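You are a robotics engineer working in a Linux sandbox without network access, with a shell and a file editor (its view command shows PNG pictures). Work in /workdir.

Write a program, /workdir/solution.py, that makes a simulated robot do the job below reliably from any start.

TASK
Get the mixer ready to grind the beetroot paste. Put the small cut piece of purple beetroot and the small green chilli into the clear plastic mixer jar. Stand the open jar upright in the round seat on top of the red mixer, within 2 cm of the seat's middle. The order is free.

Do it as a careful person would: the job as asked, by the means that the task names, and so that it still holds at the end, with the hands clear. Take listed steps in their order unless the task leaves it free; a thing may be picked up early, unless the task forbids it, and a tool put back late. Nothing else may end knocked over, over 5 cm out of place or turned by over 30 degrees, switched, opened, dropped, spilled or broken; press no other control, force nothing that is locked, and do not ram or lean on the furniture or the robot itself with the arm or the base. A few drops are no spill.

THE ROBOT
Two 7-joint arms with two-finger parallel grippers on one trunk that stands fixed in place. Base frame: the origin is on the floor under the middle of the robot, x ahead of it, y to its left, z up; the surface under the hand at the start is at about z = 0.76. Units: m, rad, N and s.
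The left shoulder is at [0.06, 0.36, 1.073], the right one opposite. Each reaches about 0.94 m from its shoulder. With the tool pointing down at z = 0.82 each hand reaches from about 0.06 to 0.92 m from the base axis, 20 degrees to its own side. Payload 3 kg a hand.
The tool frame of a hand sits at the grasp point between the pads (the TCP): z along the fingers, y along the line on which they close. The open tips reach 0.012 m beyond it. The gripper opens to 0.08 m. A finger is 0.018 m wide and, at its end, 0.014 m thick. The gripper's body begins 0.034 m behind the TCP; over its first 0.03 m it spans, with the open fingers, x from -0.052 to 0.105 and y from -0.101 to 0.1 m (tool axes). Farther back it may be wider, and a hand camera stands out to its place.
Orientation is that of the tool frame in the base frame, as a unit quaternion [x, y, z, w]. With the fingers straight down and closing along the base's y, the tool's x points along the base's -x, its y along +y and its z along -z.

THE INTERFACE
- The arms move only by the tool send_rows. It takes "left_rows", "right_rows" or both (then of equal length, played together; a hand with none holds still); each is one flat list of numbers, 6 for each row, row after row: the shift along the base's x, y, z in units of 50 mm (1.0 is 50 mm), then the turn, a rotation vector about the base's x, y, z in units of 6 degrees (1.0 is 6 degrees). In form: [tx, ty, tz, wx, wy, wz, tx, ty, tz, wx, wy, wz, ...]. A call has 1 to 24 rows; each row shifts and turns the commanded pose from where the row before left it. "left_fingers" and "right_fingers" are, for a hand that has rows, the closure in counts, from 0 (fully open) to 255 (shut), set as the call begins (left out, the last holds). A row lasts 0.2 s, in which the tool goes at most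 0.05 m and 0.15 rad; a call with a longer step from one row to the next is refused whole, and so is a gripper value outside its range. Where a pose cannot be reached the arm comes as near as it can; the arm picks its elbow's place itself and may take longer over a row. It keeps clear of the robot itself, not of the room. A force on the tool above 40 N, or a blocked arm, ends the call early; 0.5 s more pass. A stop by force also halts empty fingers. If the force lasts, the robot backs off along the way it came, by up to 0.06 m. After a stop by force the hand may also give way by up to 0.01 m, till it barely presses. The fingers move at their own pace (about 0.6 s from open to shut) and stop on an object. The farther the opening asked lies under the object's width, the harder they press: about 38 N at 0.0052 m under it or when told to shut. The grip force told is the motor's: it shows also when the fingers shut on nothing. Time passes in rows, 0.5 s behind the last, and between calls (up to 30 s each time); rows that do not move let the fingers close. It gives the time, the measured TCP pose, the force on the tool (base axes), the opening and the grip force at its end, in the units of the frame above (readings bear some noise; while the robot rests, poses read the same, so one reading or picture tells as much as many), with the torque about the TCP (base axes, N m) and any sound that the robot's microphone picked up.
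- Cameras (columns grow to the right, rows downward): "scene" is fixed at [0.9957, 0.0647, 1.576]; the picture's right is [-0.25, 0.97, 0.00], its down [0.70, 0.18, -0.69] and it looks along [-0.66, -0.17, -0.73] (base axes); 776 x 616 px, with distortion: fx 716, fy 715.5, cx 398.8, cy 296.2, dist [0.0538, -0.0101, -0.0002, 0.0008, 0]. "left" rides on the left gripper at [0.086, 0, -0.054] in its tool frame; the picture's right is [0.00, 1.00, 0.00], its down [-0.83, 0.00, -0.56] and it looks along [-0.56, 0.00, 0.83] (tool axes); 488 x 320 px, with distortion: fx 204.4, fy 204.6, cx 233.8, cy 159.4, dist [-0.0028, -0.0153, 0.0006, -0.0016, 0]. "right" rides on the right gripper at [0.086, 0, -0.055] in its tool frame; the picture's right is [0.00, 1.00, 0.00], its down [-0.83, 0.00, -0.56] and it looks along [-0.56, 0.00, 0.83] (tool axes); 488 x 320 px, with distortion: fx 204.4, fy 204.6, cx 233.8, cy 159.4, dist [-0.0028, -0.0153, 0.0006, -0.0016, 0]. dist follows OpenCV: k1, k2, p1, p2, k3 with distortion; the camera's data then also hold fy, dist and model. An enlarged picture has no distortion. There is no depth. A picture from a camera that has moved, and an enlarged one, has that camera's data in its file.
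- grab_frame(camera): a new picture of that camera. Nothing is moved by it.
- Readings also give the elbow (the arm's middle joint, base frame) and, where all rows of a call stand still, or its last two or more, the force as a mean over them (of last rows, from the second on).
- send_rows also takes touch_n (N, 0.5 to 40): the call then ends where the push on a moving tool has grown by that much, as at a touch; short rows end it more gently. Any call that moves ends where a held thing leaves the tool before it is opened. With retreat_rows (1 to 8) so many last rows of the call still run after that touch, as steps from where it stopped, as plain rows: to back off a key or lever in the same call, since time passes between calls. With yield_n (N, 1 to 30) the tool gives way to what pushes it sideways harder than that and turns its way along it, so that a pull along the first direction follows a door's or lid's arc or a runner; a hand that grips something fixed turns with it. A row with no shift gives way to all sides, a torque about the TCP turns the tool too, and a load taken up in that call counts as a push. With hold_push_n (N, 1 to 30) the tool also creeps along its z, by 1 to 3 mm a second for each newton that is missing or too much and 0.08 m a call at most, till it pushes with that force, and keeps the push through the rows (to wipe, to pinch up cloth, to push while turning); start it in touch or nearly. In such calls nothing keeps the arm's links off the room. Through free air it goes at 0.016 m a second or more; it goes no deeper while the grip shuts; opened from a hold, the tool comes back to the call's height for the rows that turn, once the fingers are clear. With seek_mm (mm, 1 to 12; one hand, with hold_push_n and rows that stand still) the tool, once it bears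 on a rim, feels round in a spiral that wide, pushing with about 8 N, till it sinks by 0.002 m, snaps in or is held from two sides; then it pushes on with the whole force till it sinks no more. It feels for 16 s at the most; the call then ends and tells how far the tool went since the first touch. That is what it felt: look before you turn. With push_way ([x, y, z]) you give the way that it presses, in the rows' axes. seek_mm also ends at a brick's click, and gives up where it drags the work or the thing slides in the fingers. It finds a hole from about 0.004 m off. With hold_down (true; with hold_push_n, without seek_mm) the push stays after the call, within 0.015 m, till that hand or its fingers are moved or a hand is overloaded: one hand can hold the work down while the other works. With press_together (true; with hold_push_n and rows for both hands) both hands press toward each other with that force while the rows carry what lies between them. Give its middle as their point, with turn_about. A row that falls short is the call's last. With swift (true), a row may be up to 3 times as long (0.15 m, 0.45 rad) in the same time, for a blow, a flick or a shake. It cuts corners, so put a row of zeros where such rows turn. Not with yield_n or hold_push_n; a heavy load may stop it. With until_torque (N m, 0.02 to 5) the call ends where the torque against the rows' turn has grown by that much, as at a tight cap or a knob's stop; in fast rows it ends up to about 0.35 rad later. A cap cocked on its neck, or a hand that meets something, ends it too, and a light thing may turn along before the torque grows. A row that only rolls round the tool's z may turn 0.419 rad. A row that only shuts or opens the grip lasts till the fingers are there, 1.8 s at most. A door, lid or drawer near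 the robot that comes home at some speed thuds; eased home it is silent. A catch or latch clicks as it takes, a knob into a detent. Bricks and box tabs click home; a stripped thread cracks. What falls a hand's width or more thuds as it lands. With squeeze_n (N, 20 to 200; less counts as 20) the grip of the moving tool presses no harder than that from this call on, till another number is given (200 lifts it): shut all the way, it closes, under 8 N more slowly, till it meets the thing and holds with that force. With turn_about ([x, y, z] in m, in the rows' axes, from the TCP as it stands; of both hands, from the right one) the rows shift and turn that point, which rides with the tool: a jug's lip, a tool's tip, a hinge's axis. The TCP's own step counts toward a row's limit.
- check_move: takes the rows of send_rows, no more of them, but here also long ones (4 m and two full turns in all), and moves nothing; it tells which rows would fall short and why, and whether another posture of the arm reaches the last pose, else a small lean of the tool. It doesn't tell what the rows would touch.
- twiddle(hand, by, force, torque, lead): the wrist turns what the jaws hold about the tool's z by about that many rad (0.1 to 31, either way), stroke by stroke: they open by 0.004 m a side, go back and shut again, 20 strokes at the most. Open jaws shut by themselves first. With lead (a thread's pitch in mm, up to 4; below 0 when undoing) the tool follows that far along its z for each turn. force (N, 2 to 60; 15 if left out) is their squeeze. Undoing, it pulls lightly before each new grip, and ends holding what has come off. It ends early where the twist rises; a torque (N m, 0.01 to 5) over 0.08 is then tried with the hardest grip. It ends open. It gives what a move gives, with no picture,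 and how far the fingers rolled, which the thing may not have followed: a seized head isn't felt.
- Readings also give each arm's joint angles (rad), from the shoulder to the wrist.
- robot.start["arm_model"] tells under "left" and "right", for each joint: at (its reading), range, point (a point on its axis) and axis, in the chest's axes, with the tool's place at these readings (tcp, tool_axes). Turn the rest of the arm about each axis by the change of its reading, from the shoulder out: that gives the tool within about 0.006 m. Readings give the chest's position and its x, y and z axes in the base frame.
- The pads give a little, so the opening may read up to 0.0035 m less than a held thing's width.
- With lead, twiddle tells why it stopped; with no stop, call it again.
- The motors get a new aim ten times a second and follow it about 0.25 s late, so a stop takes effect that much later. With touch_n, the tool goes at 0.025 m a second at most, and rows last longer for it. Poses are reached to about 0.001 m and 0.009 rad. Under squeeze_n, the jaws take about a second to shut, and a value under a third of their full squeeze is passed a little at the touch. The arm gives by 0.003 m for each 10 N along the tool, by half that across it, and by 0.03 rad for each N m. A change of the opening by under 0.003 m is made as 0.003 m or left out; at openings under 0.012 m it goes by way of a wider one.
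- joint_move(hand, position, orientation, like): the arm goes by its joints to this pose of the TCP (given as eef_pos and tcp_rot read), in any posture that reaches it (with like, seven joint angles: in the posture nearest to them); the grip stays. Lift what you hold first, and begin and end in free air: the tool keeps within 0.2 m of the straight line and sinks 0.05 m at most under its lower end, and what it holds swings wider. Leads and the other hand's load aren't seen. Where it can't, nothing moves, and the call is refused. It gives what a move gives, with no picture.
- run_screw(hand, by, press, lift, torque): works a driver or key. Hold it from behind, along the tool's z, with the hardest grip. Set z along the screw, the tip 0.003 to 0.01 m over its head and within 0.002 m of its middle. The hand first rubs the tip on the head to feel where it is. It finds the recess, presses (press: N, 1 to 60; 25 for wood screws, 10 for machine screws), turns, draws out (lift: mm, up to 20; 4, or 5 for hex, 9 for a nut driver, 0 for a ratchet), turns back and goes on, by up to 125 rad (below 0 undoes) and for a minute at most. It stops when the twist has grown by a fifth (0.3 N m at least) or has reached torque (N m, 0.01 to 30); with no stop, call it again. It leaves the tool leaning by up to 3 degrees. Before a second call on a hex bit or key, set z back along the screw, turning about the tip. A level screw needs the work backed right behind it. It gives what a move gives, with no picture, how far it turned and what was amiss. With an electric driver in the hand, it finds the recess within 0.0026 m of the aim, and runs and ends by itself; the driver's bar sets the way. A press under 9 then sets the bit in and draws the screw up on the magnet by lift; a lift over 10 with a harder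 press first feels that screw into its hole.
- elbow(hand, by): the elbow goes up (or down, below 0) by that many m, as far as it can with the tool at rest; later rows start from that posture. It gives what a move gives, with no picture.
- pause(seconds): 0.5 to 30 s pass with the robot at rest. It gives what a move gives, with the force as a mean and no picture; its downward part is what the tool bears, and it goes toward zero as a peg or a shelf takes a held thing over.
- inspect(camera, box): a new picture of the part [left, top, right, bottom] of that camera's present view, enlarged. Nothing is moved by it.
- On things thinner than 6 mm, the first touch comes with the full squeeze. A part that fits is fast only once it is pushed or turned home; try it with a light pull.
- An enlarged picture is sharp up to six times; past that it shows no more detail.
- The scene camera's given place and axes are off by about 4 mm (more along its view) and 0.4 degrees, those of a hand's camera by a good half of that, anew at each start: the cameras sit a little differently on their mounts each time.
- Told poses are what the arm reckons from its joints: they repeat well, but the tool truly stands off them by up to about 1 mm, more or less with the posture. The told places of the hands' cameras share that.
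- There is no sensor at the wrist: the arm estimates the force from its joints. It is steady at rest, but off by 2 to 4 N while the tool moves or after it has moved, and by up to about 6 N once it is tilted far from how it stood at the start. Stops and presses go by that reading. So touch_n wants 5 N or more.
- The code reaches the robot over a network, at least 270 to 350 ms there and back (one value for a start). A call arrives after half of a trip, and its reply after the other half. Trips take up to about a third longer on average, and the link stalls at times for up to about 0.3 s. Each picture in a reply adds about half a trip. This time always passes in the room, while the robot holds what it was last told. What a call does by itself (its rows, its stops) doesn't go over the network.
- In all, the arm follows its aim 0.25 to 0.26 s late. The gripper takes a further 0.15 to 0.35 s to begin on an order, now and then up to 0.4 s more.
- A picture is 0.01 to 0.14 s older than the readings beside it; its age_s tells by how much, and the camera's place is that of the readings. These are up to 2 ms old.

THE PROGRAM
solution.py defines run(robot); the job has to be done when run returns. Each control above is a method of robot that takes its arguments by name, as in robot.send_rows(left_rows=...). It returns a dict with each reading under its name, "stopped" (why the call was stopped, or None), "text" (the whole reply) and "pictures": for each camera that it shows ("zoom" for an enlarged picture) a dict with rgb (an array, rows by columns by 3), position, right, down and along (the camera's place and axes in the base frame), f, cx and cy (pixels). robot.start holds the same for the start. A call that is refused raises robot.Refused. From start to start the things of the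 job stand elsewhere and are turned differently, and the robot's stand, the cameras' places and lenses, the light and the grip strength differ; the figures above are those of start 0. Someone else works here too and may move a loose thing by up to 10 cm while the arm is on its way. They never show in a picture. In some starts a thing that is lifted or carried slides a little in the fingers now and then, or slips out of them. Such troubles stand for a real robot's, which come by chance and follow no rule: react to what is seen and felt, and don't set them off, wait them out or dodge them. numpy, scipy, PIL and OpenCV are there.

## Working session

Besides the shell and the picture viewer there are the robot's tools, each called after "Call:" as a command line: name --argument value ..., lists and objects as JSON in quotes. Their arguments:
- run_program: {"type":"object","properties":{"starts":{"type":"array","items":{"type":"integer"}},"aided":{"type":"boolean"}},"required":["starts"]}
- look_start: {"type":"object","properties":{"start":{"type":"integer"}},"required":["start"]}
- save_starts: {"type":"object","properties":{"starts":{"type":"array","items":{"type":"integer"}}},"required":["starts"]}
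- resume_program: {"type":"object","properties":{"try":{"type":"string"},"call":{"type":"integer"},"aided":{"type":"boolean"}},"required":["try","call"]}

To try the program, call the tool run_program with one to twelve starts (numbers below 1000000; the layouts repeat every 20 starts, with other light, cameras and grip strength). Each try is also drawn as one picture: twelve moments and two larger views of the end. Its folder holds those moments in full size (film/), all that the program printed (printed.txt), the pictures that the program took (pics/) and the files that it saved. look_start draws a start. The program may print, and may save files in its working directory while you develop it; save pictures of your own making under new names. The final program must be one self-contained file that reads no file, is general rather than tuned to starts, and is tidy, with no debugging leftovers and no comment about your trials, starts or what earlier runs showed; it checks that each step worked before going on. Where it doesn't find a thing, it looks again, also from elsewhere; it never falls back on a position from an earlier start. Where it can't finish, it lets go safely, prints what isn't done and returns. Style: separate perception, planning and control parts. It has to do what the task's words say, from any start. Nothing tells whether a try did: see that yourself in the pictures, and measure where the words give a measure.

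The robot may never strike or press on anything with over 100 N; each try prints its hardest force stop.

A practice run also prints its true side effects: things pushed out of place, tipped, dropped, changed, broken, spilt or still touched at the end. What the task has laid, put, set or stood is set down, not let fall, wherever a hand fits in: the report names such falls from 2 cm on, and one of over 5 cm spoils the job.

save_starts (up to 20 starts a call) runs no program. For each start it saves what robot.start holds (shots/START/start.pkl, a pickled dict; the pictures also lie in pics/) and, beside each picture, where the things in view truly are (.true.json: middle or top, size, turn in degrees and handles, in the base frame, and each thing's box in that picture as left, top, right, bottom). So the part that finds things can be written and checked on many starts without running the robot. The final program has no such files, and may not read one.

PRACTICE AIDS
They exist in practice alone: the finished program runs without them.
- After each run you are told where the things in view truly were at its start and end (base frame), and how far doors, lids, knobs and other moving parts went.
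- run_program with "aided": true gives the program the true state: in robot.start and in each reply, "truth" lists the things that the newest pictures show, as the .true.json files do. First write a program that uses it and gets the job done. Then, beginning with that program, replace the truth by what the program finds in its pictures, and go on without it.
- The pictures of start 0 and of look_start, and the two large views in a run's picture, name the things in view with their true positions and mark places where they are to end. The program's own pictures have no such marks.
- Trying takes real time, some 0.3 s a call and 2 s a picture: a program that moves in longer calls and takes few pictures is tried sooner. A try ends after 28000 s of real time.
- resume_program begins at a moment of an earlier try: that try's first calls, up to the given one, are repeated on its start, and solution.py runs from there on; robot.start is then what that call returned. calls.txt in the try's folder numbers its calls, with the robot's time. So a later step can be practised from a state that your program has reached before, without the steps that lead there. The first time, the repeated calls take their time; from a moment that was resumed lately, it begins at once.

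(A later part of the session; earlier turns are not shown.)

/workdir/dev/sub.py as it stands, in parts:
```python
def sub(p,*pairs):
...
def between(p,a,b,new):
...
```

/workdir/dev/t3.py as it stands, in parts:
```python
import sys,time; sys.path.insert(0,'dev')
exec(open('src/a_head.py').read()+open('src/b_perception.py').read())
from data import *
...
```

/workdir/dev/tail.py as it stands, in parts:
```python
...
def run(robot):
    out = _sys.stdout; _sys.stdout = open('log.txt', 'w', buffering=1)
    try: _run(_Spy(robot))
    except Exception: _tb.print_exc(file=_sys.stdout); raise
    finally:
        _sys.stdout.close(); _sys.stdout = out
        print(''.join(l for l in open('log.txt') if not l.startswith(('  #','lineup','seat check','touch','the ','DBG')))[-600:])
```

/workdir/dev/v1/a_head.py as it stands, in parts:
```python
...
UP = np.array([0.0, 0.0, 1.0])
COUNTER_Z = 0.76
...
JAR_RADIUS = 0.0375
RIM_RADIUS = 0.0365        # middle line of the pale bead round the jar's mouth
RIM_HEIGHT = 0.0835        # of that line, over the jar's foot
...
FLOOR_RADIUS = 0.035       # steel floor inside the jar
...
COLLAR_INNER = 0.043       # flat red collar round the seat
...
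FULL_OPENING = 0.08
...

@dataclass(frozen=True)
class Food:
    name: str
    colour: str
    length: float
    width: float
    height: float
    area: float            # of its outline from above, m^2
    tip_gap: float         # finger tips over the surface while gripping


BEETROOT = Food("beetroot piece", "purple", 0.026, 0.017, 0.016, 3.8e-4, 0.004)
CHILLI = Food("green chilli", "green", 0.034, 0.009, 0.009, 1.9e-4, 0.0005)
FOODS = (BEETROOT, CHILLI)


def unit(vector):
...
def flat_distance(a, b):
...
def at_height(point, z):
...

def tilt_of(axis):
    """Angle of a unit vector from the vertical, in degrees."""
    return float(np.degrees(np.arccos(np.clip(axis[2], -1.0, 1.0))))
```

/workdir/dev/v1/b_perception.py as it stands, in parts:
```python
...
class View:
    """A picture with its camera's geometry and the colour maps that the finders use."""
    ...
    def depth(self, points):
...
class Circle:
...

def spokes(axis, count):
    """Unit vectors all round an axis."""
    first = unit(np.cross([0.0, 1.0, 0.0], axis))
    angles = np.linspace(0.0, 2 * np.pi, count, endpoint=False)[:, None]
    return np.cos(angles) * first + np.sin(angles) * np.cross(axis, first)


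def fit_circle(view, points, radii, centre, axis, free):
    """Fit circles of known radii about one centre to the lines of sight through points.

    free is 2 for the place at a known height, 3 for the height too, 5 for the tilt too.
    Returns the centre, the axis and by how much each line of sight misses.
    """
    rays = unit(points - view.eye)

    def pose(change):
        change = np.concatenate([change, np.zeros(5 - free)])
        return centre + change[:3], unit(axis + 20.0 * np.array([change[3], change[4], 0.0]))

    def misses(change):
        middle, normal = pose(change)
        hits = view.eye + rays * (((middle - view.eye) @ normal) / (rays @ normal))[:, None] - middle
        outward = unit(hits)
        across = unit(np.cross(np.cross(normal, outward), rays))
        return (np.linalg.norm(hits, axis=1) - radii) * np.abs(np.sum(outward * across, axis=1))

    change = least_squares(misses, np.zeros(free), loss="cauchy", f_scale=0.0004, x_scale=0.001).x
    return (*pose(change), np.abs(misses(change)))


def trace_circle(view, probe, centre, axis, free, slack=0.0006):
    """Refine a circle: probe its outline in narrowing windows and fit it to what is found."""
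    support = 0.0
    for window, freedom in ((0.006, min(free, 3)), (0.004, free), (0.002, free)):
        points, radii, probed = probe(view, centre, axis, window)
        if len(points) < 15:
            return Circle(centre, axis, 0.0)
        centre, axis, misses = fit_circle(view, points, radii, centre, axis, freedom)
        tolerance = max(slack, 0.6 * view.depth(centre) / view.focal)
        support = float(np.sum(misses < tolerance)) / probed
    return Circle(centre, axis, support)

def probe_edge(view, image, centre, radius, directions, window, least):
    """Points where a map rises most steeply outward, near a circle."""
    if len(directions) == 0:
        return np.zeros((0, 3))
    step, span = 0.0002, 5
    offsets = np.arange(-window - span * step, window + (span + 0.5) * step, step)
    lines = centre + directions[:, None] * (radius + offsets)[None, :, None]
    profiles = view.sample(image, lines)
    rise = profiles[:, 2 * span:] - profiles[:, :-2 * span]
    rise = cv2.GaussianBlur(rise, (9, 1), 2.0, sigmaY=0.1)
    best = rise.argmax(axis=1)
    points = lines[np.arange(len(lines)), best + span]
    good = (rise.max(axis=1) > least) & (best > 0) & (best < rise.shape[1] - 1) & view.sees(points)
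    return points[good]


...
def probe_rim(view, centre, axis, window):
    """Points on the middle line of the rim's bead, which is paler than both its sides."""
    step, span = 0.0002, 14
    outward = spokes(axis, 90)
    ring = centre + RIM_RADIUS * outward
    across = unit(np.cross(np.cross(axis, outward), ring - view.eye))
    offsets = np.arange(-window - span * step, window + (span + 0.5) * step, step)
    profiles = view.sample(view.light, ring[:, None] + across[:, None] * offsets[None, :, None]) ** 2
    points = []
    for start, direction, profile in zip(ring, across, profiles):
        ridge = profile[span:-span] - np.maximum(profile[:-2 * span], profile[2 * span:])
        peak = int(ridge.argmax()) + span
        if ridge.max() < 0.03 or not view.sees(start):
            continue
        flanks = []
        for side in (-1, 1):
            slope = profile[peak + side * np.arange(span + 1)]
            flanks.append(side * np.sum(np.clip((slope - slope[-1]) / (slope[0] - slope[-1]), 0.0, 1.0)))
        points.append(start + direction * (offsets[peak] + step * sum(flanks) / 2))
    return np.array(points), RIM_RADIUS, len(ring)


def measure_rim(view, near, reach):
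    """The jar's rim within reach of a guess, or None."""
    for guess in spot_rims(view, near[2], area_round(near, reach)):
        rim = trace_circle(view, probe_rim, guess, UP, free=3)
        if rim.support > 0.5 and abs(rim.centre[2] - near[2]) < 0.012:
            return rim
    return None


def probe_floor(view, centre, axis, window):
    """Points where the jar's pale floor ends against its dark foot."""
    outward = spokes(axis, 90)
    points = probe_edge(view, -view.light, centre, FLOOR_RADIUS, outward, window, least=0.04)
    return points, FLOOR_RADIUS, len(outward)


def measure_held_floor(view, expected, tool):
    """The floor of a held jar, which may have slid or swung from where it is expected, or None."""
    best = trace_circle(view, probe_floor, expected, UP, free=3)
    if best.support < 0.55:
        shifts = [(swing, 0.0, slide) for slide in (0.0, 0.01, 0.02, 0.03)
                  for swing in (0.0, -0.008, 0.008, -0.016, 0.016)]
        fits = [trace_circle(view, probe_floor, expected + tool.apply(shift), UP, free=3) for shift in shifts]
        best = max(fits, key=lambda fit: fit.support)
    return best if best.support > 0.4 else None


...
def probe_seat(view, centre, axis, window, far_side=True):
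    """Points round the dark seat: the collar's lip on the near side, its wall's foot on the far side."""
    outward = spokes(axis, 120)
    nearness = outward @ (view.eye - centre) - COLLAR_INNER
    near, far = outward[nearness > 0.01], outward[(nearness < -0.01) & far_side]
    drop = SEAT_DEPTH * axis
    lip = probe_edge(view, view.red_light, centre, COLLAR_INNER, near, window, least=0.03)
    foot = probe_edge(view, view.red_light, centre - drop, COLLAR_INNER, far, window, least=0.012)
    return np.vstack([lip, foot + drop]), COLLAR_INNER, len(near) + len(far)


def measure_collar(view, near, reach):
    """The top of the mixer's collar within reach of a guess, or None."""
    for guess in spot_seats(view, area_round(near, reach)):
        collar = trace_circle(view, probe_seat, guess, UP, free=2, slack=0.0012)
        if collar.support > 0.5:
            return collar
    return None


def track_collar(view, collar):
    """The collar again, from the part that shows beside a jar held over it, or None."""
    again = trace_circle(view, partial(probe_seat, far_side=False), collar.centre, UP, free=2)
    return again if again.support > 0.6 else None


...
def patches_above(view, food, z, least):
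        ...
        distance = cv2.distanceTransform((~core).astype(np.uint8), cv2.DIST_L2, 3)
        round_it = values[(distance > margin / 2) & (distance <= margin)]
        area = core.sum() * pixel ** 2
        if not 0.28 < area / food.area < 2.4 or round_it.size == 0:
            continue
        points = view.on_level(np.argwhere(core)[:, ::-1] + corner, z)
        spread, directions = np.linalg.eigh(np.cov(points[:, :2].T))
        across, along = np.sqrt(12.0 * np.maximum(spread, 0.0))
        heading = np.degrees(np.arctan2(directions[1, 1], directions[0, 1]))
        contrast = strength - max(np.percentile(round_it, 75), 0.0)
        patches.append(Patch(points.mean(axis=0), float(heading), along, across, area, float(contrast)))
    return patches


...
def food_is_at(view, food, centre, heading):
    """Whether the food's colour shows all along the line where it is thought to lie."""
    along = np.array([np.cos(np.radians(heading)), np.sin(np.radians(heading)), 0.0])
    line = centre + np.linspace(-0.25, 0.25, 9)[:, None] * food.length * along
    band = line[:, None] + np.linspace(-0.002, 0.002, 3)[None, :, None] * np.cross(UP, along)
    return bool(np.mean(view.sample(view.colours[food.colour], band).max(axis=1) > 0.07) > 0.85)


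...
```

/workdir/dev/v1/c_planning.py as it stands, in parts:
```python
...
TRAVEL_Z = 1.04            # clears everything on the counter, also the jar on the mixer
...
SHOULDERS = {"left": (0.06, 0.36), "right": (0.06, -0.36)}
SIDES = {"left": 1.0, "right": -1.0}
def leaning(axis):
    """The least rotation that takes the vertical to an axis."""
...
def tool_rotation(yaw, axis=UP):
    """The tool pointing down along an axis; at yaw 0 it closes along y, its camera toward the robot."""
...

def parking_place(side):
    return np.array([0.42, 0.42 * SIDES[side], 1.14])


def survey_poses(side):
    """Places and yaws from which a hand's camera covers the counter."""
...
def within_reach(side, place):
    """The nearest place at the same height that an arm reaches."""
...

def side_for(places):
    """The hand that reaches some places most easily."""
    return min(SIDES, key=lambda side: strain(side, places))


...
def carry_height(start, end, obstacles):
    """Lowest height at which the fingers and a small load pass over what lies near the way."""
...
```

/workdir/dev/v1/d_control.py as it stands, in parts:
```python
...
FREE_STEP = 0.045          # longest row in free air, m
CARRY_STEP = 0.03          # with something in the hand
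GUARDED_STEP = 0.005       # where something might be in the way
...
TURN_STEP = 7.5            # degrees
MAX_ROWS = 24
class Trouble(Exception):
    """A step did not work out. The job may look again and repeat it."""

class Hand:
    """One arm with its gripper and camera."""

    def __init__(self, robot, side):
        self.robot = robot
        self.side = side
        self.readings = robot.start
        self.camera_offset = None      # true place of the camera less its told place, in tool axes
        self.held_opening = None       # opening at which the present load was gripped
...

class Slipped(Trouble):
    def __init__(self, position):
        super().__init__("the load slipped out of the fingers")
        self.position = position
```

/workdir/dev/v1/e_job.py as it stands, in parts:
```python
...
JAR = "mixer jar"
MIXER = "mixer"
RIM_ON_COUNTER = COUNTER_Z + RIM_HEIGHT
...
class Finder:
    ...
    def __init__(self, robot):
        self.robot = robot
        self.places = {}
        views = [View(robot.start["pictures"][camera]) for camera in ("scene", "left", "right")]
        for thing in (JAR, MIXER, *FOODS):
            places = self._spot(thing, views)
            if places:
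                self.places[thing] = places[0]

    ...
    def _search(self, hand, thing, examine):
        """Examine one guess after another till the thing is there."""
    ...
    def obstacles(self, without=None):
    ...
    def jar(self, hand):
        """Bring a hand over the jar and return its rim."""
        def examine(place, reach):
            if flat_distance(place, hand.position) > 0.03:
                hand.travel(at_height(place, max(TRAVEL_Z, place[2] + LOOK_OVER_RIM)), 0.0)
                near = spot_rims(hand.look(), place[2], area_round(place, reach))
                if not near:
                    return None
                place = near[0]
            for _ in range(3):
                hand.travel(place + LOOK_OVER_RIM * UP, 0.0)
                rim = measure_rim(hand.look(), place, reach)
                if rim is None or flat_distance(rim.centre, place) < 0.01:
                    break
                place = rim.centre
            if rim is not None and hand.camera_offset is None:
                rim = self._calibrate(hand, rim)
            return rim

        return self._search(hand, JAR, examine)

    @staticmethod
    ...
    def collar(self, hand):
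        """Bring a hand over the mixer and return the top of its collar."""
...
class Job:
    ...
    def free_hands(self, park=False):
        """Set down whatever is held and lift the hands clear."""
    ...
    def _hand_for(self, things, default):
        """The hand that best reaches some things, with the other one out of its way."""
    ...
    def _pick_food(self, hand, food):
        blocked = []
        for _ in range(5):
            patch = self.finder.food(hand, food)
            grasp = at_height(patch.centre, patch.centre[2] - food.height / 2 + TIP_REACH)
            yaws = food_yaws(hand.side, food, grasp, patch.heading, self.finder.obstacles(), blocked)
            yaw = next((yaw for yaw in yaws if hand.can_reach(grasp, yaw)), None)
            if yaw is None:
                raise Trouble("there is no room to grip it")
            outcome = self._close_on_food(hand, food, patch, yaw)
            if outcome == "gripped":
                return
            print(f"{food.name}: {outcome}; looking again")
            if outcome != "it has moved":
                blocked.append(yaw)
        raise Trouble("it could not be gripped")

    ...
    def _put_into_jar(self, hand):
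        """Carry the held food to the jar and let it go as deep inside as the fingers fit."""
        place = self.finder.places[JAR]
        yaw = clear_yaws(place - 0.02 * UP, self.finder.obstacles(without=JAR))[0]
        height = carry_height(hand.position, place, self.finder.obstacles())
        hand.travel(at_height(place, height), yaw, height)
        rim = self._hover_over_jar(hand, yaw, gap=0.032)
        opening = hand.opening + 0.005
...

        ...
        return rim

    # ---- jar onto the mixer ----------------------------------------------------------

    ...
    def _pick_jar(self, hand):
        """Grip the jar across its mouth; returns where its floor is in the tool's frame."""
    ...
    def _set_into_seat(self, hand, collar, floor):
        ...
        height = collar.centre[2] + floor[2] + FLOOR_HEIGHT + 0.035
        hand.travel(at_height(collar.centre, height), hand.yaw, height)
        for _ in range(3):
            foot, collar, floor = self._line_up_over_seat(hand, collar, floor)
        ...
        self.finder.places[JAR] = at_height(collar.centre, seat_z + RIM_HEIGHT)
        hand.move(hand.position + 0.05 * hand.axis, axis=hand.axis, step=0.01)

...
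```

```bash
cd /workdir && python3 - <<'E'
import sys; sys.path.insert(0,'dev')
from sub import *
# ---------- perception: general circle fit
between('src/b_perception.py','def spokes','def probe_edge','''def spokes(axis, count):
    """Unit vectors all round an axis."""
    first = unit(np.cross([0.0, 1.0, 0.0] if abs(axis[1]) < 0.7 else [1.0, 0.0, 0.0], axis))
    angles = np.linspace(0.0, 2 * np.pi, count, endpoint=False)[:, None]
    return np.cos(angles) * first + np.sin(angles) * np.cross(axis, first)


def fit_circle(eyes, points, radius, centre, axis, free):
    """Fit a circle of known radius to the lines of sight from eyes through points near it.

    free is 2 for the place at a known height, 3 for the height too, 5 for the tilt too.
    Returns the centre, the axis and by how much each line of sight misses.
    """
    tangents = unit(np.cross(axis, points - centre))
    outward = np.cross(tangents, axis)
    across = unit(np.cross(tangents, points - eyes))
    pivots = spokes(axis, 4)[:2]

    def pose(change):
        change = np.concatenate([change, np.zeros(5 - free)])
        return centre + change[:3], Rotation.from_rotvec(change[3:] @ pivots / radius)

    def misses(change):
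        middle, turn = pose(change)
        return np.sum((middle + radius * turn.apply(outward) - points) * across, axis=1)

    change = least_squares(misses, np.zeros(free), loss="cauchy", f_scale=0.0004, x_scale=0.001).x
    middle, turn = pose(change)
    return middle, turn.apply(axis), np.abs(misses(change))


def trace_circle(views, probe, radius, centre, axis, free, slack=0.0006):
    """Refine a circle: probe its outline in narrowing windows and fit it to what is found."""
    support = 0.0
    for window, freedom in ((0.006, min(free, 3)), (0.004, free), (0.002, free)):
        found, probed = zip(*(probe(view, centre, axis, window) for view in views))
        eyes = np.repeat([view.eye for view in views], [len(points) for points in found], axis=0)
        if len(eyes) < 15:
            return Circle(centre, axis, 0.0)
        centre, axis, misses = fit_circle(eyes, np.vstack(found), radius, centre, axis, freedom)
        tolerance = max(slack, 0.6 * views[0].depth(centre) / views[0].focal)
        support = float(np.sum(misses < tolerance)) / sum(probed)
    return Circle(centre, axis, support)


''')
sub('src/b_perception.py',
("return np.array(points), RIM_RADIUS, len(ring)","return np.reshape(points, (-1, 3)), len(ring)"),
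("trace_circle(view, probe_rim, guess, UP, free=3)","trace_circle([view], probe_rim, RIM_RADIUS, guess, UP, free=3)"),
("return points, FLOOR_RADIUS, len(outward)","return points, len(outward)"),
("""    best = trace_circle(view, probe_floor, expected, UP, free=3)
""","""    def trace(start):
        return trace_circle([view], probe_floor, FLOOR_RADIUS, start, UP, free=3)

    best = trace(expected)
"""),
("""        fits = [trace_circle(view, probe_floor, expected + tool.apply(shift), UP, free=3) for shift in shifts]
        best = max(fits, key=lambda fit: fit.support)
""","""        best = max((trace(expected + tool.apply(shift)) for shift in shifts), key=lambda fit: fit.support)
"""),
("return np.vstack([lip, foot + drop]), COLLAR_INNER, len(near)","return np.vstack([lip, foot + drop]), len(near)"),
("trace_circle(view, probe_seat, guess,","trace_circle([view], probe_seat, COLLAR_INNER, guess,"),
("trace_circle(view, partial(probe_seat, far_side=False), collar.centre,","trace_circle([view], partial(probe_seat, far_side=False), COLLAR_INNER, collar.centre,"))
# ---------- helpers
sub('src/a_head.py',("def tilt_of(axis):",'''def wrapped(angle):
    """The same angle between -180 and 180 degrees."""
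    return (angle + 180.0) % 360.0 - 180.0


def heading_of(vector):
    return float(np.degrees(np.arctan2(vector[1], vector[0])))


def direction(heading, tilt=90.0):
    """Unit vector that leans from the vertical by tilt toward a heading, both in degrees."""
    heading, tilt = np.radians(heading), np.radians(tilt)
    return np.array([np.cos(heading) * np.sin(tilt), np.sin(heading) * np.sin(tilt), np.cos(tilt)])


def tilt_of(axis):'''))
sub('src/b_perception.py',("""        heading = np.degrees(np.arctan2(directions[1, 1], directions[0, 1]))
""",""),("float(heading), along","heading_of(directions[:, 1]), along"),
("    along = np.array([np.cos(np.radians(heading)), np.sin(np.radians(heading)), 0.0])\n","    along = direction(heading)\n"),
("""    for start, direction, profile in zip(ring, across, profiles):""","""    for start, sideways, profile in zip(ring, across, profiles):"""),
("points.append(start + direction * (","points.append(start + sideways * ("))
# ---------- planning
sub('src/c_planning.py',("def parking_place(side):",'''@dataclass
class Pose:
    position: np.ndarray
    yaw: float             # degrees, counted on past a half turn
    axis: np.ndarray       # from the fingers toward the wrist

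    @property
    def rotation(self):
        return tool_rotation(self.yaw, self.axis)

    def toward(self, other, share):
        return Pose(self.position + share * (other.position - self.position),
                    self.yaw + share * (other.yaw - self.yaw), unit(self.axis + share * (other.axis - self.axis)))


def parking_place(side):'''),
("def side_for(places):",'''def easy_yaw(side, place, heading):
    """Of the yaws that mean the same heading, the one nearest the middle of the wrist's range."""
    middle = heading_of(place[:2] - SHOULDERS[side]) - 45.0 * SIDES[side]
    return middle + wrapped(heading - middle)


def side_for(places):'''))
s=open('src/c_planning.py').read()
s=s.rstrip('\n')+'''


def righting_grips(side, rim):
    """Poses for gripping a lying jar across its mouth, best first.

    The tool leans toward the mouth, so that it need not lie flat when the jar is stood up; the
    TCP stays a little over the jar's axis to keep the gripper's body off the rim.
    """
    heading = heading_of(rim.axis)
    position = rim.centre - 0.0085 * rim.axis + 0.0075 * unit(UP - rim.axis[2] * rim.axis)
    return [Pose(position, easy_yaw(side, position, heading + flip), direction(heading, tilt_of(rim.axis) - skew))
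            for flip, skew in ((0.0, 55.0), (180.0, 68.0), (0.0, 63.0), (0.0, 45.0))]


def righting_releases(side, place, rim, grip):
    """Poses at which a jar, gripped while it lay, stands on the counter at a place.

    The tool leans toward the robot as far as its body allows; the jar rights itself by the rest.
    """
    camera_under = abs(wrapped(grip.yaw - heading_of(rim.axis))) < 90.0
    jar_axis = grip.rotation.inv().apply(rim.axis)
    foot = grip.rotation.inv().apply(rim.centre - RIM_HEIGHT * rim.axis - grip.position)
    lean = min(tilt_of(-jar_axis), 45.0 if camera_under else 60.0)
    outward = heading_of(place[:2] - SHOULDERS[side])
    poses = []
    for swing in (0.0, 25.0, -25.0, 50.0, -50.0):
        heading = outward + swing * SIDES[side]
        pose = Pose(place, easy_yaw(side, place, heading + (0.0 if camera_under else 180.0)), direction(heading, -lean))
        edge = JAR_RADIUS * np.sin(np.radians(tilt_of(pose.rotation.apply(jar_axis))))
        poses.append(replace(pose, position=at_height(place, COUNTER_Z + edge) - pose.rotation.apply(foot)))
    return poses


'''
open('src/c_planning.py','w').write(s)
# ---------- control
between('src/d_control.py','class Hand:',None,'''class Slipped(Trouble):
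    def __init__(self, position):
        super().__init__("it slipped out of the fingers")
        self.position = position


def rows_along(poses):
    """Rows for send_rows that lead from each pose to the next."""
    return np.array([[*((end.position - start.position) / 0.05),
                      *((end.rotation * start.rotation.inv()).as_rotvec(degrees=True) / 6.0)]
                     for start, end in zip(poses, poses[1:])])


def row_count(start, end, step):
    turn = abs(end.yaw - start.yaw) + np.degrees(np.linalg.norm(end.axis - start.axis))
    return max(np.linalg.norm(end.position - start.position) / step, turn / TURN_STEP, 0.1)


class Hand:
    """One arm with its gripper and camera."""

    def __init__(self, robot, side):
        self.robot = robot
        self.side = side
        self.camera_offset = None      # true place of the camera less its told place, in tool axes
        self.held_opening = None       # opening at which the present load was gripped
        self.taken_from = None         # pose at which it was gripped
        self.yaw = 0.0
        self._read(robot.start)

    def _read(self, readings):
        self.position = np.array(readings[f"{self.side}_eef_pos"], float)
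        self.rotation = Rotation.from_quat(readings[f"{self.side}_tcp_rot"])
        self.axis = -self.rotation.apply(UP)
        forward = (leaning(self.axis).inv() * self.rotation).apply([-1.0, 0.0, 0.0])
        self.yaw += wrapped(heading_of(forward) - self.yaw)
        self.opening = float(readings[f"{self.side}_opening"])
        self.stopped = readings.get("stopped")

    @property
    def pose(self):
        return Pose(self.position, self.yaw, self.axis)

    def look(self):
        picture = self.robot.grab_frame(camera=self.side)["pictures"][self.side]
        offset = np.zeros(3) if self.camera_offset is None else self.camera_offset
        return View(picture, self.rotation.apply(offset))

    def _send(self, rows, **options):
        """Play rows; False if they were cut short."""
        for part in np.array_split(rows, -(-len(rows) // MAX_ROWS)):
            self._read(self.robot.send_rows(**{f"{self.side}_rows": part.ravel().tolist()}, **options))
            if self.stopped:
                break
        if self.held_opening is not None:
            if "left the tool" in (self.stopped or "") or self.opening < 0.4 * self.held_opening:
                self.held_opening = None
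                raise Slipped(self.position)
        return not self.stopped

    def can_reach(self, pose):
        """Whether the hand can go across at its present height and then down to a pose."""
        above = Pose(at_height(pose.position, self.position[2]), pose.yaw, UP)
        poses = [self.pose.toward(above, share) for share in np.linspace(0.0, 1.0, 5)] + [pose]
        reply = self.robot.check_move(**{f"{self.side}_rows": rows_along(poses).ravel().tolist()})
        return "every row is in reach" in reply["text"]

    def move(self, position, yaw=None, axis=UP, step=None):
        """Go to a pose through free air, starting and ending softly."""
        goal = Pose(position, self.yaw if yaw is None else yaw, axis)
        step = step or (FREE_STEP if self.held_opening is None else CARRY_STEP)
        times = np.linspace(0.0, 1.0, int(np.ceil(1.5 * row_count(self.pose, goal, step))) + 1)
        if not self._send(rows_along([self.pose.toward(goal, time * time * (3.0 - 2.0 * time)) for time in times])):
            raise Trouble(f"the {self.side} hand was stopped: {self.stopped}")
        if np.linalg.norm(position - self.position) > 0.015:
            raise Trouble(f"the {self.side} hand cannot reach {np.round(position, 2)}")

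    def rise(self, height=TRAVEL_Z):
        if self.position[2] < height - 0.005:
            self.move(within_reach(self.side, at_height(self.position, height)))

    def travel(self, position, yaw=None, axis=UP, height=TRAVEL_Z):
        """Go up to a safe height, across, and down to a place in free air."""
        if flat_distance(position, self.position) > 0.05:
            self.rise(height)
            if position[2] < height - 0.005:
                self.move(within_reach(self.side, at_height(position, height)), yaw)
        elif self.position[2] < position[2] - 0.02:
            self.rise(position[2])
        self.move(position, yaw, axis)

    def park(self):
        if np.linalg.norm(parking_place(self.side) - self.position) > 0.02:
            self.travel(parking_place(self.side), 0.0)

    def lower(self, position, step=GUARDED_STEP, force=6.0):
        """Go slowly to a place, stopping at a touch; True if nothing was touched."""
        goal = replace(self.pose, position=position)
        shares = np.linspace(0.0, 1.0, int(np.ceil(row_count(self.pose, goal, step))) + 1)
        return self._send(rows_along([self.pose.toward(goal, share) for share in shares]), touch_n=force)

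    def back_off(self, distance):
        """Draw the fingers slowly back along their own length."""
        self.move(self.position + distance * self.axis, axis=self.axis, step=0.01)

    def set_opening(self, opening):
        """Open or narrow the fingers; False if something is in their way."""
        self.held_opening = None
        if abs(opening - self.opening) > 0.001:
            counts = int(np.clip(round(255 * (1.0 - opening / FULL_OPENING)), 0, 255))
            self._send(np.zeros((2, 6)), **{f"{self.side}_fingers": counts})
        return abs(opening - self.opening) < 0.002

    def grip(self, force, least, most):
        """Shut the fingers; True if they stop at an opening between least and most."""
        self._send(np.zeros((1, 6)), squeeze_n=force, **{f"{self.side}_fingers": 255})
        self._send(np.zeros((1, 6)))
        if not least < self.opening < most:
            return False
        self.held_opening, self.taken_from = self.opening, self.pose
        return True

    def put_back(self):
        """Set the load down where it was taken from."""
        pose = self.taken_from
        self.travel(pose.position + 0.04 * UP, pose.yaw, pose.axis)
        self.lower(pose.position - 0.003 * UP, step=0.003)
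        self.set_opening(min(self.opening + 0.015, FULL_OPENING))
        self.back_off(0.04)


''')
sub('src/e_job.py',("hand.can_reach(grasp, yaw)","hand.can_reach(Pose(grasp, yaw, UP))"),
("hand.travel(at_height(place, height), yaw, height)","hand.travel(at_height(place, height), yaw, height=height)"),
("hand.yaw, height)\n","hand.yaw, height=height)\n"),
("hand.move(hand.position + 0.05 * hand.axis, axis=hand.axis, step=0.01)","hand.back_off(0.05)"),
("    # ---- jar onto the mixer ---",'''    # ---- a fallen jar back on its foot -----------------------------------------------

    def _stand_jar_up(self, hand, rim):
        """Grip a lying jar across its mouth and stand it where there was room for it before."""
        hand.set_opening(FULL_OPENING)
        hand.rise()
        for grip in righting_grips(hand.side, rim):
            if hand.can_reach(grip) and self._close_on_lying_jar(hand, grip):
                break
        else:
            raise Trouble("it lies where it cannot be gripped")
        grip, home = hand.pose, self.finder.jar_home
        height = carry_height(hand.position, home, self.finder.obstacles(without=JAR)) + 0.06
        hand.move(hand.position + 0.04 * UP, axis=hand.axis)
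        hand.rise(height)
        release = next(filter(hand.can_reach, righting_releases(hand.side, home, rim, grip)), None)
        if release is None:
            raise Trouble("it cannot be turned upright")
        hand.travel(at_height(release.position, height), release.yaw, height=height)
        hand.move(release.position + 0.06 * UP, release.yaw, release.axis)
        hand.lower(release.position - 0.015 * UP, step=0.003)
        hand.set_opening(FULL_OPENING)
        hand.back_off(0.06)
        self.finder.places[JAR] = home
        hand.rise()

    @staticmethod
    def _close_on_lying_jar(hand, grip):
        hand.travel(grip.position + 0.06 * grip.axis + 0.06 * UP, grip.yaw, grip.axis)
        if hand.lower(grip.position + 0.05 * grip.axis):
            hand.lower(grip.position, step=0.003)
            if np.linalg.norm(grip.position - hand.position) < 0.005:
                if hand.grip(40.0, 2 * JAR_RADIUS - 0.005, 2 * JAR_RADIUS + 0.003):
                    return True
                hand.set_opening(FULL_OPENING)
        hand.back_off(0.05)
        hand.rise()
        return False

    # ---- jar onto the mixer ---'''),
("""        self.places = {}
""","""        self.places = {}
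        self.jar_home = None           # where the jar's rim was when it first stood on the counter
"""),
("""        return self._search(hand, JAR, examine)
""","""        rim = self._search(hand, JAR, examine)
        if self.jar_home is None:
            self.jar_home = rim.centre
        return rim
"""))
E
dev/build.sh && python3 dev/t7.py | head -8; cat > dev/exp_drop.py <<'E'


# ---- dev experiment: drop the jar again and again, stand it up from truth, keep pictures ----
import pickle as _pk
def _truth(robot, hand):
    T = {}
    for cam in ('scene', hand.side):
        for t in robot.grab_frame(camera=cam)['truth']: T.setdefault(t['name'], t)
    return T
def _run(robot):
    job = Job(robot); rng = np.random.default_rng(int(abs(robot.start['left_eef_pos'][0]) * 1e4)); data = []
    hand = job._hand_for([JAR, MIXER], 'right')
    job.finder.jar(hand); collar = job.finder.collar(hand)
    for k in range(5):
        try:
            hand.set_opening(FULL_OPENING)
            job._pick_jar(hand)
            home = job.finder.jar_home
            share = rng.uniform(0, 0.45); hd = rng.uniform(-180, 180)
            p = at_height(home + share * (collar.centre - home), rng.uniform(0.88, 0.93))
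            hand.rise(0.95); hand.move(at_height(p, 0.95)); hand.move(p, axis=direction(hd, 42.0))
            hand.set_opening(FULL_OPENING); hand.back_off(0.05); hand.rise(); robot.pause(seconds=3)
            pics = []
            for pose in survey_poses(hand.side)[:2]:
                hand.travel(*pose); pics.append((robot.grab_frame(camera=hand.side)['pictures'][hand.side], hand.rotation.apply(hand.camera_offset)))
            T = _truth(robot, hand); j = T.get('mixer jar')
            print('RES drop', k, np.round(p, 3), round(hd), j and {x: j[x] for x in j if x not in ('box', 'name', 'size')})
            if j is None or j['centre'][2] < 0.7: break
            c = np.array(j['centre'])
            if j['tilt'] < 10: job.finder.places[JAR] = at_height(c, RIM_ON_COUNTER); continue
            pics.append((robot.grab_frame(camera='scene')['pictures']['scene'], np.zeros(3)))
            for off, yaw in (((0.03, 0, 0), 0), ((-0.05, 0, 0), 0), ((0, 0.05, 0), 90), ((0, -0.05, 0), -60)):
                hand.travel(at_height(c + off, 0.97), yaw); r = robot.grab_frame(camera=hand.side)
                pics.append((r['pictures'][hand.side], hand.rotation.apply(hand.camera_offset)))
                for t in r['truth']: T[t['name']] = t
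            c = np.array(T['mixer jar']['centre']); rot = T.get('mixer rotor')
            print('RES rotor', rot and rot['centre'], c)
            a = unit(c - np.array(rot['centre'])); rim = Circle(c + 0.041 * a, a, 1.0)
            views = [View(*x) for x in pics[3:]]
            rim2 = trace_circle(views, probe_rim, RIM_RADIUS, rim.centre, a, 5)
            print('RES fit', np.round(rim2.centre - rim.centre, 4), np.round(a, 2), np.round(rim2.axis, 2), rim2.support)
            if rim2.support > 0.3: rim = rim2
            data.append(dict(pics=pics, centre=rim.centre, axis=rim.axis)); _pk.dump(data, open('drops.pkl', 'wb'))
            job._stand_jar_up(hand, rim)
            j = _truth(robot, hand).get('mixer jar'); print('RES stood', j and (j['centre'], j['tilt']), np.round(home, 3))
        except Trouble as e:
            print('RES trouble', e); job.free_hands(); break
E
cat src/[a-e]_*.py dev/tail.py dev/exp_drop.py > solution.py; sed -i "s/'the ','DBG')/'the ','DBG','RES')/" dev/tail.py solution.py; python3 -m py_compile solution.py
```

```text
1300 solution.py
11 145 meas (array([0.0001, 0.0005, 0.    ]), 0.83)
11 158 track (array([0.0008, 0.0001, 0.    ]), 1.0)
11 165 meas None
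11 166 meas None
11 168 meas None
13 228 meas (array([-0.0009,  0.0015, -0.002 ]), 0.67)
13 242 track (array([ 0.0008, -0.0008, -0.002 ]), 1.0)
13 246 track (array([ 0.0031, -0.0063, -0.002 ]), 0.94)
```

Call:
run_program --starts '[1,7,10]' --aided true

```text
start 1: the program ran to its end; ended at 103 s after 70 calls; force stops 0; side effects: mixer jar was dropped, not set down; mixer jar was let fall 9 cm into its place; picture: runs/009_start1/film.png
truly, at the start (base frame, m): beetroot piece middle [0.63, 0.15, 0.772], turned 90.0 degrees; mixer jar middle [0.453, -0.079, 0.802], turned 68.0 degrees; green chilli middle [0.632, 0.111, 0.768], turned 93.0 degrees; mixer seat top [0.647, -0.288, 0.91], turned -16.0 degrees; mixer safety pin middle [0.641, -0.31, 0.909], slid to -0.0 (shut 0.0, open 0.004); mixer drive coupling middle [0.647, -0.288, 0.907], turned to 0.0 degrees (shut 0.0, open 360.0); steel spoon middle [0.834, 0.329, 0.953], turned 92.0 degrees; banana leaf middle [0.759, 0.403, 0.95], its own corners [[0.82, 0.301, 0.954], [0.802, 0.514, 0.955], [0.698, 0.505, 0.959], [0.716, 0.292, 0.958]], 100% lying open; white plate middle [0.785, 0.403, 0.944], turned 90.0 degrees; mini mixer middle [0.647, -0.288, 0.845], turned -16.0 degrees; mixer knob middle [0.663, -0.232, 0.839], turned to 0.0 degrees (shut 0.0, open 60.0); small steel plate middle [0.63, 0.12, 0.769], turned 90.0 degrees; big burner knob middle [0.61, 0.403, 0.843], turned to 0.0 degrees (shut 0.0, open 160.0); canister lid middle [0.66, -0.15, 0.832], turned 90.0 degrees; mixer plug middle [0.405, -0.29, 0.794], turned 90.0 degrees; mixer cord middle [0.557, -0.21, 0.769]
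truly, at the end (base frame, m): beetroot piece middle [0.63, 0.15, 0.772], turned 90.0 degrees; mixer jar middle [0.584, -0.157, 0.808], turned 65.0 degrees; green chilli middle [0.632, 0.111, 0.768], turned 93.0 degrees; mixer seat top [0.647, -0.288, 0.91], turned -16.0 degrees; canister lid middle [0.698, -0.147, 0.832], turned 93.0 degrees; steel canister middle [0.698, -0.147, 0.797], turned 93.0 degrees; idli dish middle [0.645, -0.025, 0.778], turned 90.0 degrees; mixer knob middle [0.663, -0.232, 0.839], turned to 0.0 degrees (shut 0.0, open 60.0); steel dish middle [0.795, -0.042, 0.779], turned 90.0 degrees; ribbed muddler middle [0.907, -0.005, 0.842], turned 90.0 degrees; mixer drive coupling middle [0.647, -0.288, 0.907], turned to 0.0 degrees (shut 0.0, open 360.0); mixer rotor middle [0.587, -0.154, 0.782], turned to -0.5 degrees (shut 0.0, open 360.0); mixer safety pin middle [0.641, -0.31, 0.909], slid to -0.0 (shut 0.0, open 0.004); small lemon middle [0.847, -0.138, 0.777]; mini mixer middle [0.647, -0.288, 0.845], turned -16.0 degrees; small steel plate middle [0.63, 0.12, 0.769], turned 90.0 degrees
truly, parts that move: mixer safety pin slides from 0 (shut) to 4 (open) mm: -0 at the start, -0 to -0 on the way, -0 at the end; mixer drive coupling turns from 0 (shut) to 360 (open) degrees: 0 at the start, 0 to 0 on the way, 0 at the end; mixer knob turns from 0 (shut) to 60 (open) degrees: 0 at the start, 0 to 0 on the way, 0 at the end; big burner knob turns from 0 (shut) to 160 (open) degrees: 0 at the start, 0 to 0 on the way, 0 at the end; mixer rotor turns from 0 (shut) to 360 (open) degrees: 0 at the start, -0.5 to 0 on the way, -0.5 at the end

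start 7: the program ran to its end; ended at 52 s after 28 calls; force stops 0; side effects: mixer jar tipped; mixer jar was dropped, not set down; mixer jar was let fall 11 cm into its place; picture: runs/009_start7/film.png
truly, at the start (base frame, m): beetroot piece middle [0.63, 0.15, 0.772], turned 90.0 degrees; mixer jar middle [0.443, 0.094, 0.802], turned -46.0 degrees; green chilli middle [0.632, 0.111, 0.768], turned 93.0 degrees; mixer seat top [0.724, -0.294, 0.91], turned 40.0 degrees; mixer drive coupling middle [0.724, -0.294, 0.907], turned to 0.0 degrees (shut 0.0, open 360.0); mixer safety pin middle [0.739, -0.311, 0.909], slid to -0.0 (shut 0.0, open 0.004); mixer plug middle [0.405, -0.29, 0.794], turned 90.0 degrees; canister lid middle [0.66, -0.15, 0.832], turned 90.0 degrees; mixer knob middle [0.687, -0.25, 0.839], turned to 0.0 degrees (shut 0.0, open 60.0); big burner knob middle [0.61, 0.403, 0.843], turned to 0.0 degrees (shut 0.0, open 160.0); banana leaf middle [0.759, 0.403, 0.95], its own corners [[0.82, 0.301, 0.954], [0.802, 0.514, 0.955], [0.698, 0.505, 0.959], [0.716, 0.292, 0.958]], 100% lying open; mixer jar lid middle [0.45, 0.25, 0.781], turned 90.0 degrees; mixer cord middle [0.559, -0.219, 0.769]; mini mixer middle [0.724, -0.294, 0.845], turned 40.0 degrees; white plate middle [0.785, 0.403, 0.944], turned 90.0 degrees; batter tub middle [0.45, 0.45, 0.813], turned 90.0 degrees
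truly, at the end (base frame, m): beetroot piece middle [0.63, 0.15, 0.772], turned 90.0 degrees; mixer jar middle [0.369, 0.182, 0.798], turned 3.0 degrees; green chilli middle [0.632, 0.111, 0.768], turned 93.0 degrees; mixer seat top [0.724, -0.294, 0.91], turned 40.0 degrees; mixer rotor middle [0.37, 0.155, 0.798], turned to -0.1 degrees (shut 0.0, open 360.0); mixer jar lid middle [0.45, 0.25, 0.781], turned 90.0 degrees; batter tub middle [0.45, 0.45, 0.813], turned 90.0 degrees; big burner knob middle [0.61, 0.403, 0.843], turned to 0.0 degrees (shut 0.0, open 160.0); small steel plate middle [0.63, 0.12, 0.769], turned 90.0 degrees; banana leaf middle [0.759, 0.403, 0.95], its own corners [[0.82, 0.301, 0.954], [0.802, 0.514, 0.955], [0.698, 0.505, 0.959], [0.716, 0.292, 0.958]], 100% lying open; idli dish middle [0.645, -0.025, 0.778], turned 90.0 degrees; canister lid middle [0.66, -0.15, 0.832], turned 90.0 degrees; white plate middle [0.785, 0.403, 0.944], turned 90.0 degrees; mixer plug middle [0.405, -0.29, 0.794], turned 90.0 degrees; mixer cord middle [0.559, -0.219, 0.769]; steel canister middle [0.66, -0.15, 0.797], turned 90.0 degrees
truly, parts that move: mixer drive coupling turns from 0 (shut) to 360 (open) degrees: 0 at the start, 0 to 0 on the way, 0 at the end; mixer safety pin slides from 0 (shut) to 4 (open) mm: -0 at the start, -0 to -0 on the way, -0 at the end; mixer knob turns from 0 (shut) to 60 (open) degrees: 0 at the start, 0 to 0 on the way, 0 at the end; big burner knob turns from 0 (shut) to 160 (open) degrees: 0 at the start, 0 to 0 on the way, 0 at the end; mixer rotor turns from 0 (shut) to 360 (open) degrees: 0 at the start, -0.1 to 0 on the way, -0.1 at the end

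start 10: the program ran to its end; ended at 97 s after 57 calls; force stops 0; side effects: mixer jar tipped; mixer jar was dropped, not set down; mixer jar was let fall 9 cm into its place; picture: runs/009_start10/film.png
truly, at the start (base frame, m): beetroot piece middle [0.68, 0.15, 0.772], turned 90.0 degrees; mixer jar middle [0.503, 0.106, 0.802], turned -172.0 degrees; green chilli middle [0.682, 0.111, 0.768], turned 93.0 degrees; mixer seat top [0.71, -0.285, 0.91], turned -101.0 degrees; mixer safety pin middle [0.688, -0.28, 0.909], slid to -0.0 (shut 0.0, open 0.004); mixer drive coupling middle [0.71, -0.285, 0.907], turned to 0.0 degrees (shut 0.0, open 360.0); banana leaf middle [0.809, 0.403, 0.95], its own corners [[0.87, 0.302, 0.954], [0.852, 0.514, 0.955], [0.748, 0.505, 0.959], [0.766, 0.292, 0.958]], 100% lying open; big burner knob middle [0.66, 0.403, 0.843], turned to 0.0 degrees (shut 0.0, open 160.0); white plate middle [0.835, 0.403, 0.944], turned 90.0 degrees; steel spoon middle [0.884, 0.329, 0.953], turned 92.0 degrees; mini mixer middle [0.71, -0.285, 0.845], turned -101.0 degrees; mixer jar lid middle [0.5, 0.25, 0.781], turned 90.0 degrees; canister lid middle [0.71, -0.15, 0.832], turned 90.0 degrees; mixer knob middle [0.767, -0.296, 0.839], turned to 0.0 degrees (shut 0.0, open 60.0); small steel plate middle [0.68, 0.12, 0.769], turned 90.0 degrees; mixer rotor middle [0.503, 0.106, 0.776], turned to 0.0 degrees (shut 0.0, open 360.0)
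truly, at the end (base frame, m): beetroot piece middle [0.679, 0.169, 0.772], turned 95.0 degrees; mixer jar middle [0.684, 0.098, 0.802], turned 117.0 degrees; green chilli middle [0.687, 0.138, 0.768], turned 80.0 degrees; mixer seat top [0.71, -0.285, 0.91], turned -101.0 degrees; mixer rotor middle [0.66, 0.086, 0.802], turned to -0.0 degrees (shut 0.0, open 360.0); idli dish middle [0.7, -0.031, 0.778], turned 87.0 degrees; canister lid middle [0.71, -0.15, 0.832], turned 90.0 degrees; small steel plate middle [0.682, 0.121, 0.769], turned 92.0 degrees; steel canister middle [0.71, -0.15, 0.797], turned 90.0 degrees; steel dish middle [0.845, -0.042, 0.779], turned 90.0 degrees; ribbed muddler middle [0.957, -0.005, 0.842], turned 90.0 degrees; batter tub middle [0.5, 0.45, 0.813], turned 90.0 degrees; mixer safety pin middle [0.688, -0.28, 0.909], slid to -0.0 (shut 0.0, open 0.004); mixer drive coupling middle [0.71, -0.285, 0.907], turned to 0.0 degrees (shut 0.0, open 360.0); steel spoon middle [0.884, 0.329, 0.953], turned 92.0 degrees; mixer jar lid middle [0.5, 0.25, 0.781], turned 90.0 degrees
truly, parts that move: mixer safety pin slides from 0 (shut) to 4 (open) mm: -0 at the start, -0 to -0 on the way, -0 at the end; mixer drive coupling turns from 0 (shut) to 360 (open) degrees: 0 at the start, 0 to 0 on the way, 0 at the end; big burner knob turns from 0 (shut) to 160 (open) degrees: 0 at the start, 0 to 0 on the way, 0 at the end; mixer knob turns from 0 (shut) to 60 (open) degrees: 0 at the start, 0 to 0 on the way, 0 at the end; mixer rotor turns from 0 (shut) to 360 (open) degrees: 0 at the start, 0 to 0 on the way, -0 at the end
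```

```bash
cd /workdir && for d in $(ls -d runs/* | tail -3); do echo $d; grep -A8 Traceback $d/log.txt; grep "^RES" $d/log.txt | cut -c1-230; done
```

```text
runs/009_start1
RES drop 0 [ 0.526 -0.157  0.92 ] 159 {'centre': [0.584, -0.157, 0.808], 'yaw': 65.0, 'tilt': 9, 'foot_top_z': [0.758, 0.858]}
RES trouble the hand does not come to rest over the jar
runs/009_start10
RES drop 0 [0.519 0.076 0.909] 139 {'centre': [0.684, 0.098, 0.802], 'yaw': 117.0, 'tilt': 90, 'foot_top_z': [0.748, 0.856]}
RES rotor [0.66, 0.086, 0.802] [0.684 0.098 0.802]
RES fit [ 0.0011 -0.0005 -0.0019] [0.89 0.45 0.  ] [ 0.89  0.45 -0.  ] 0.17777777777777778
RES trouble it lies where it cannot be gripped
runs/009_start7
RES trouble it slipped out of the fingers
```

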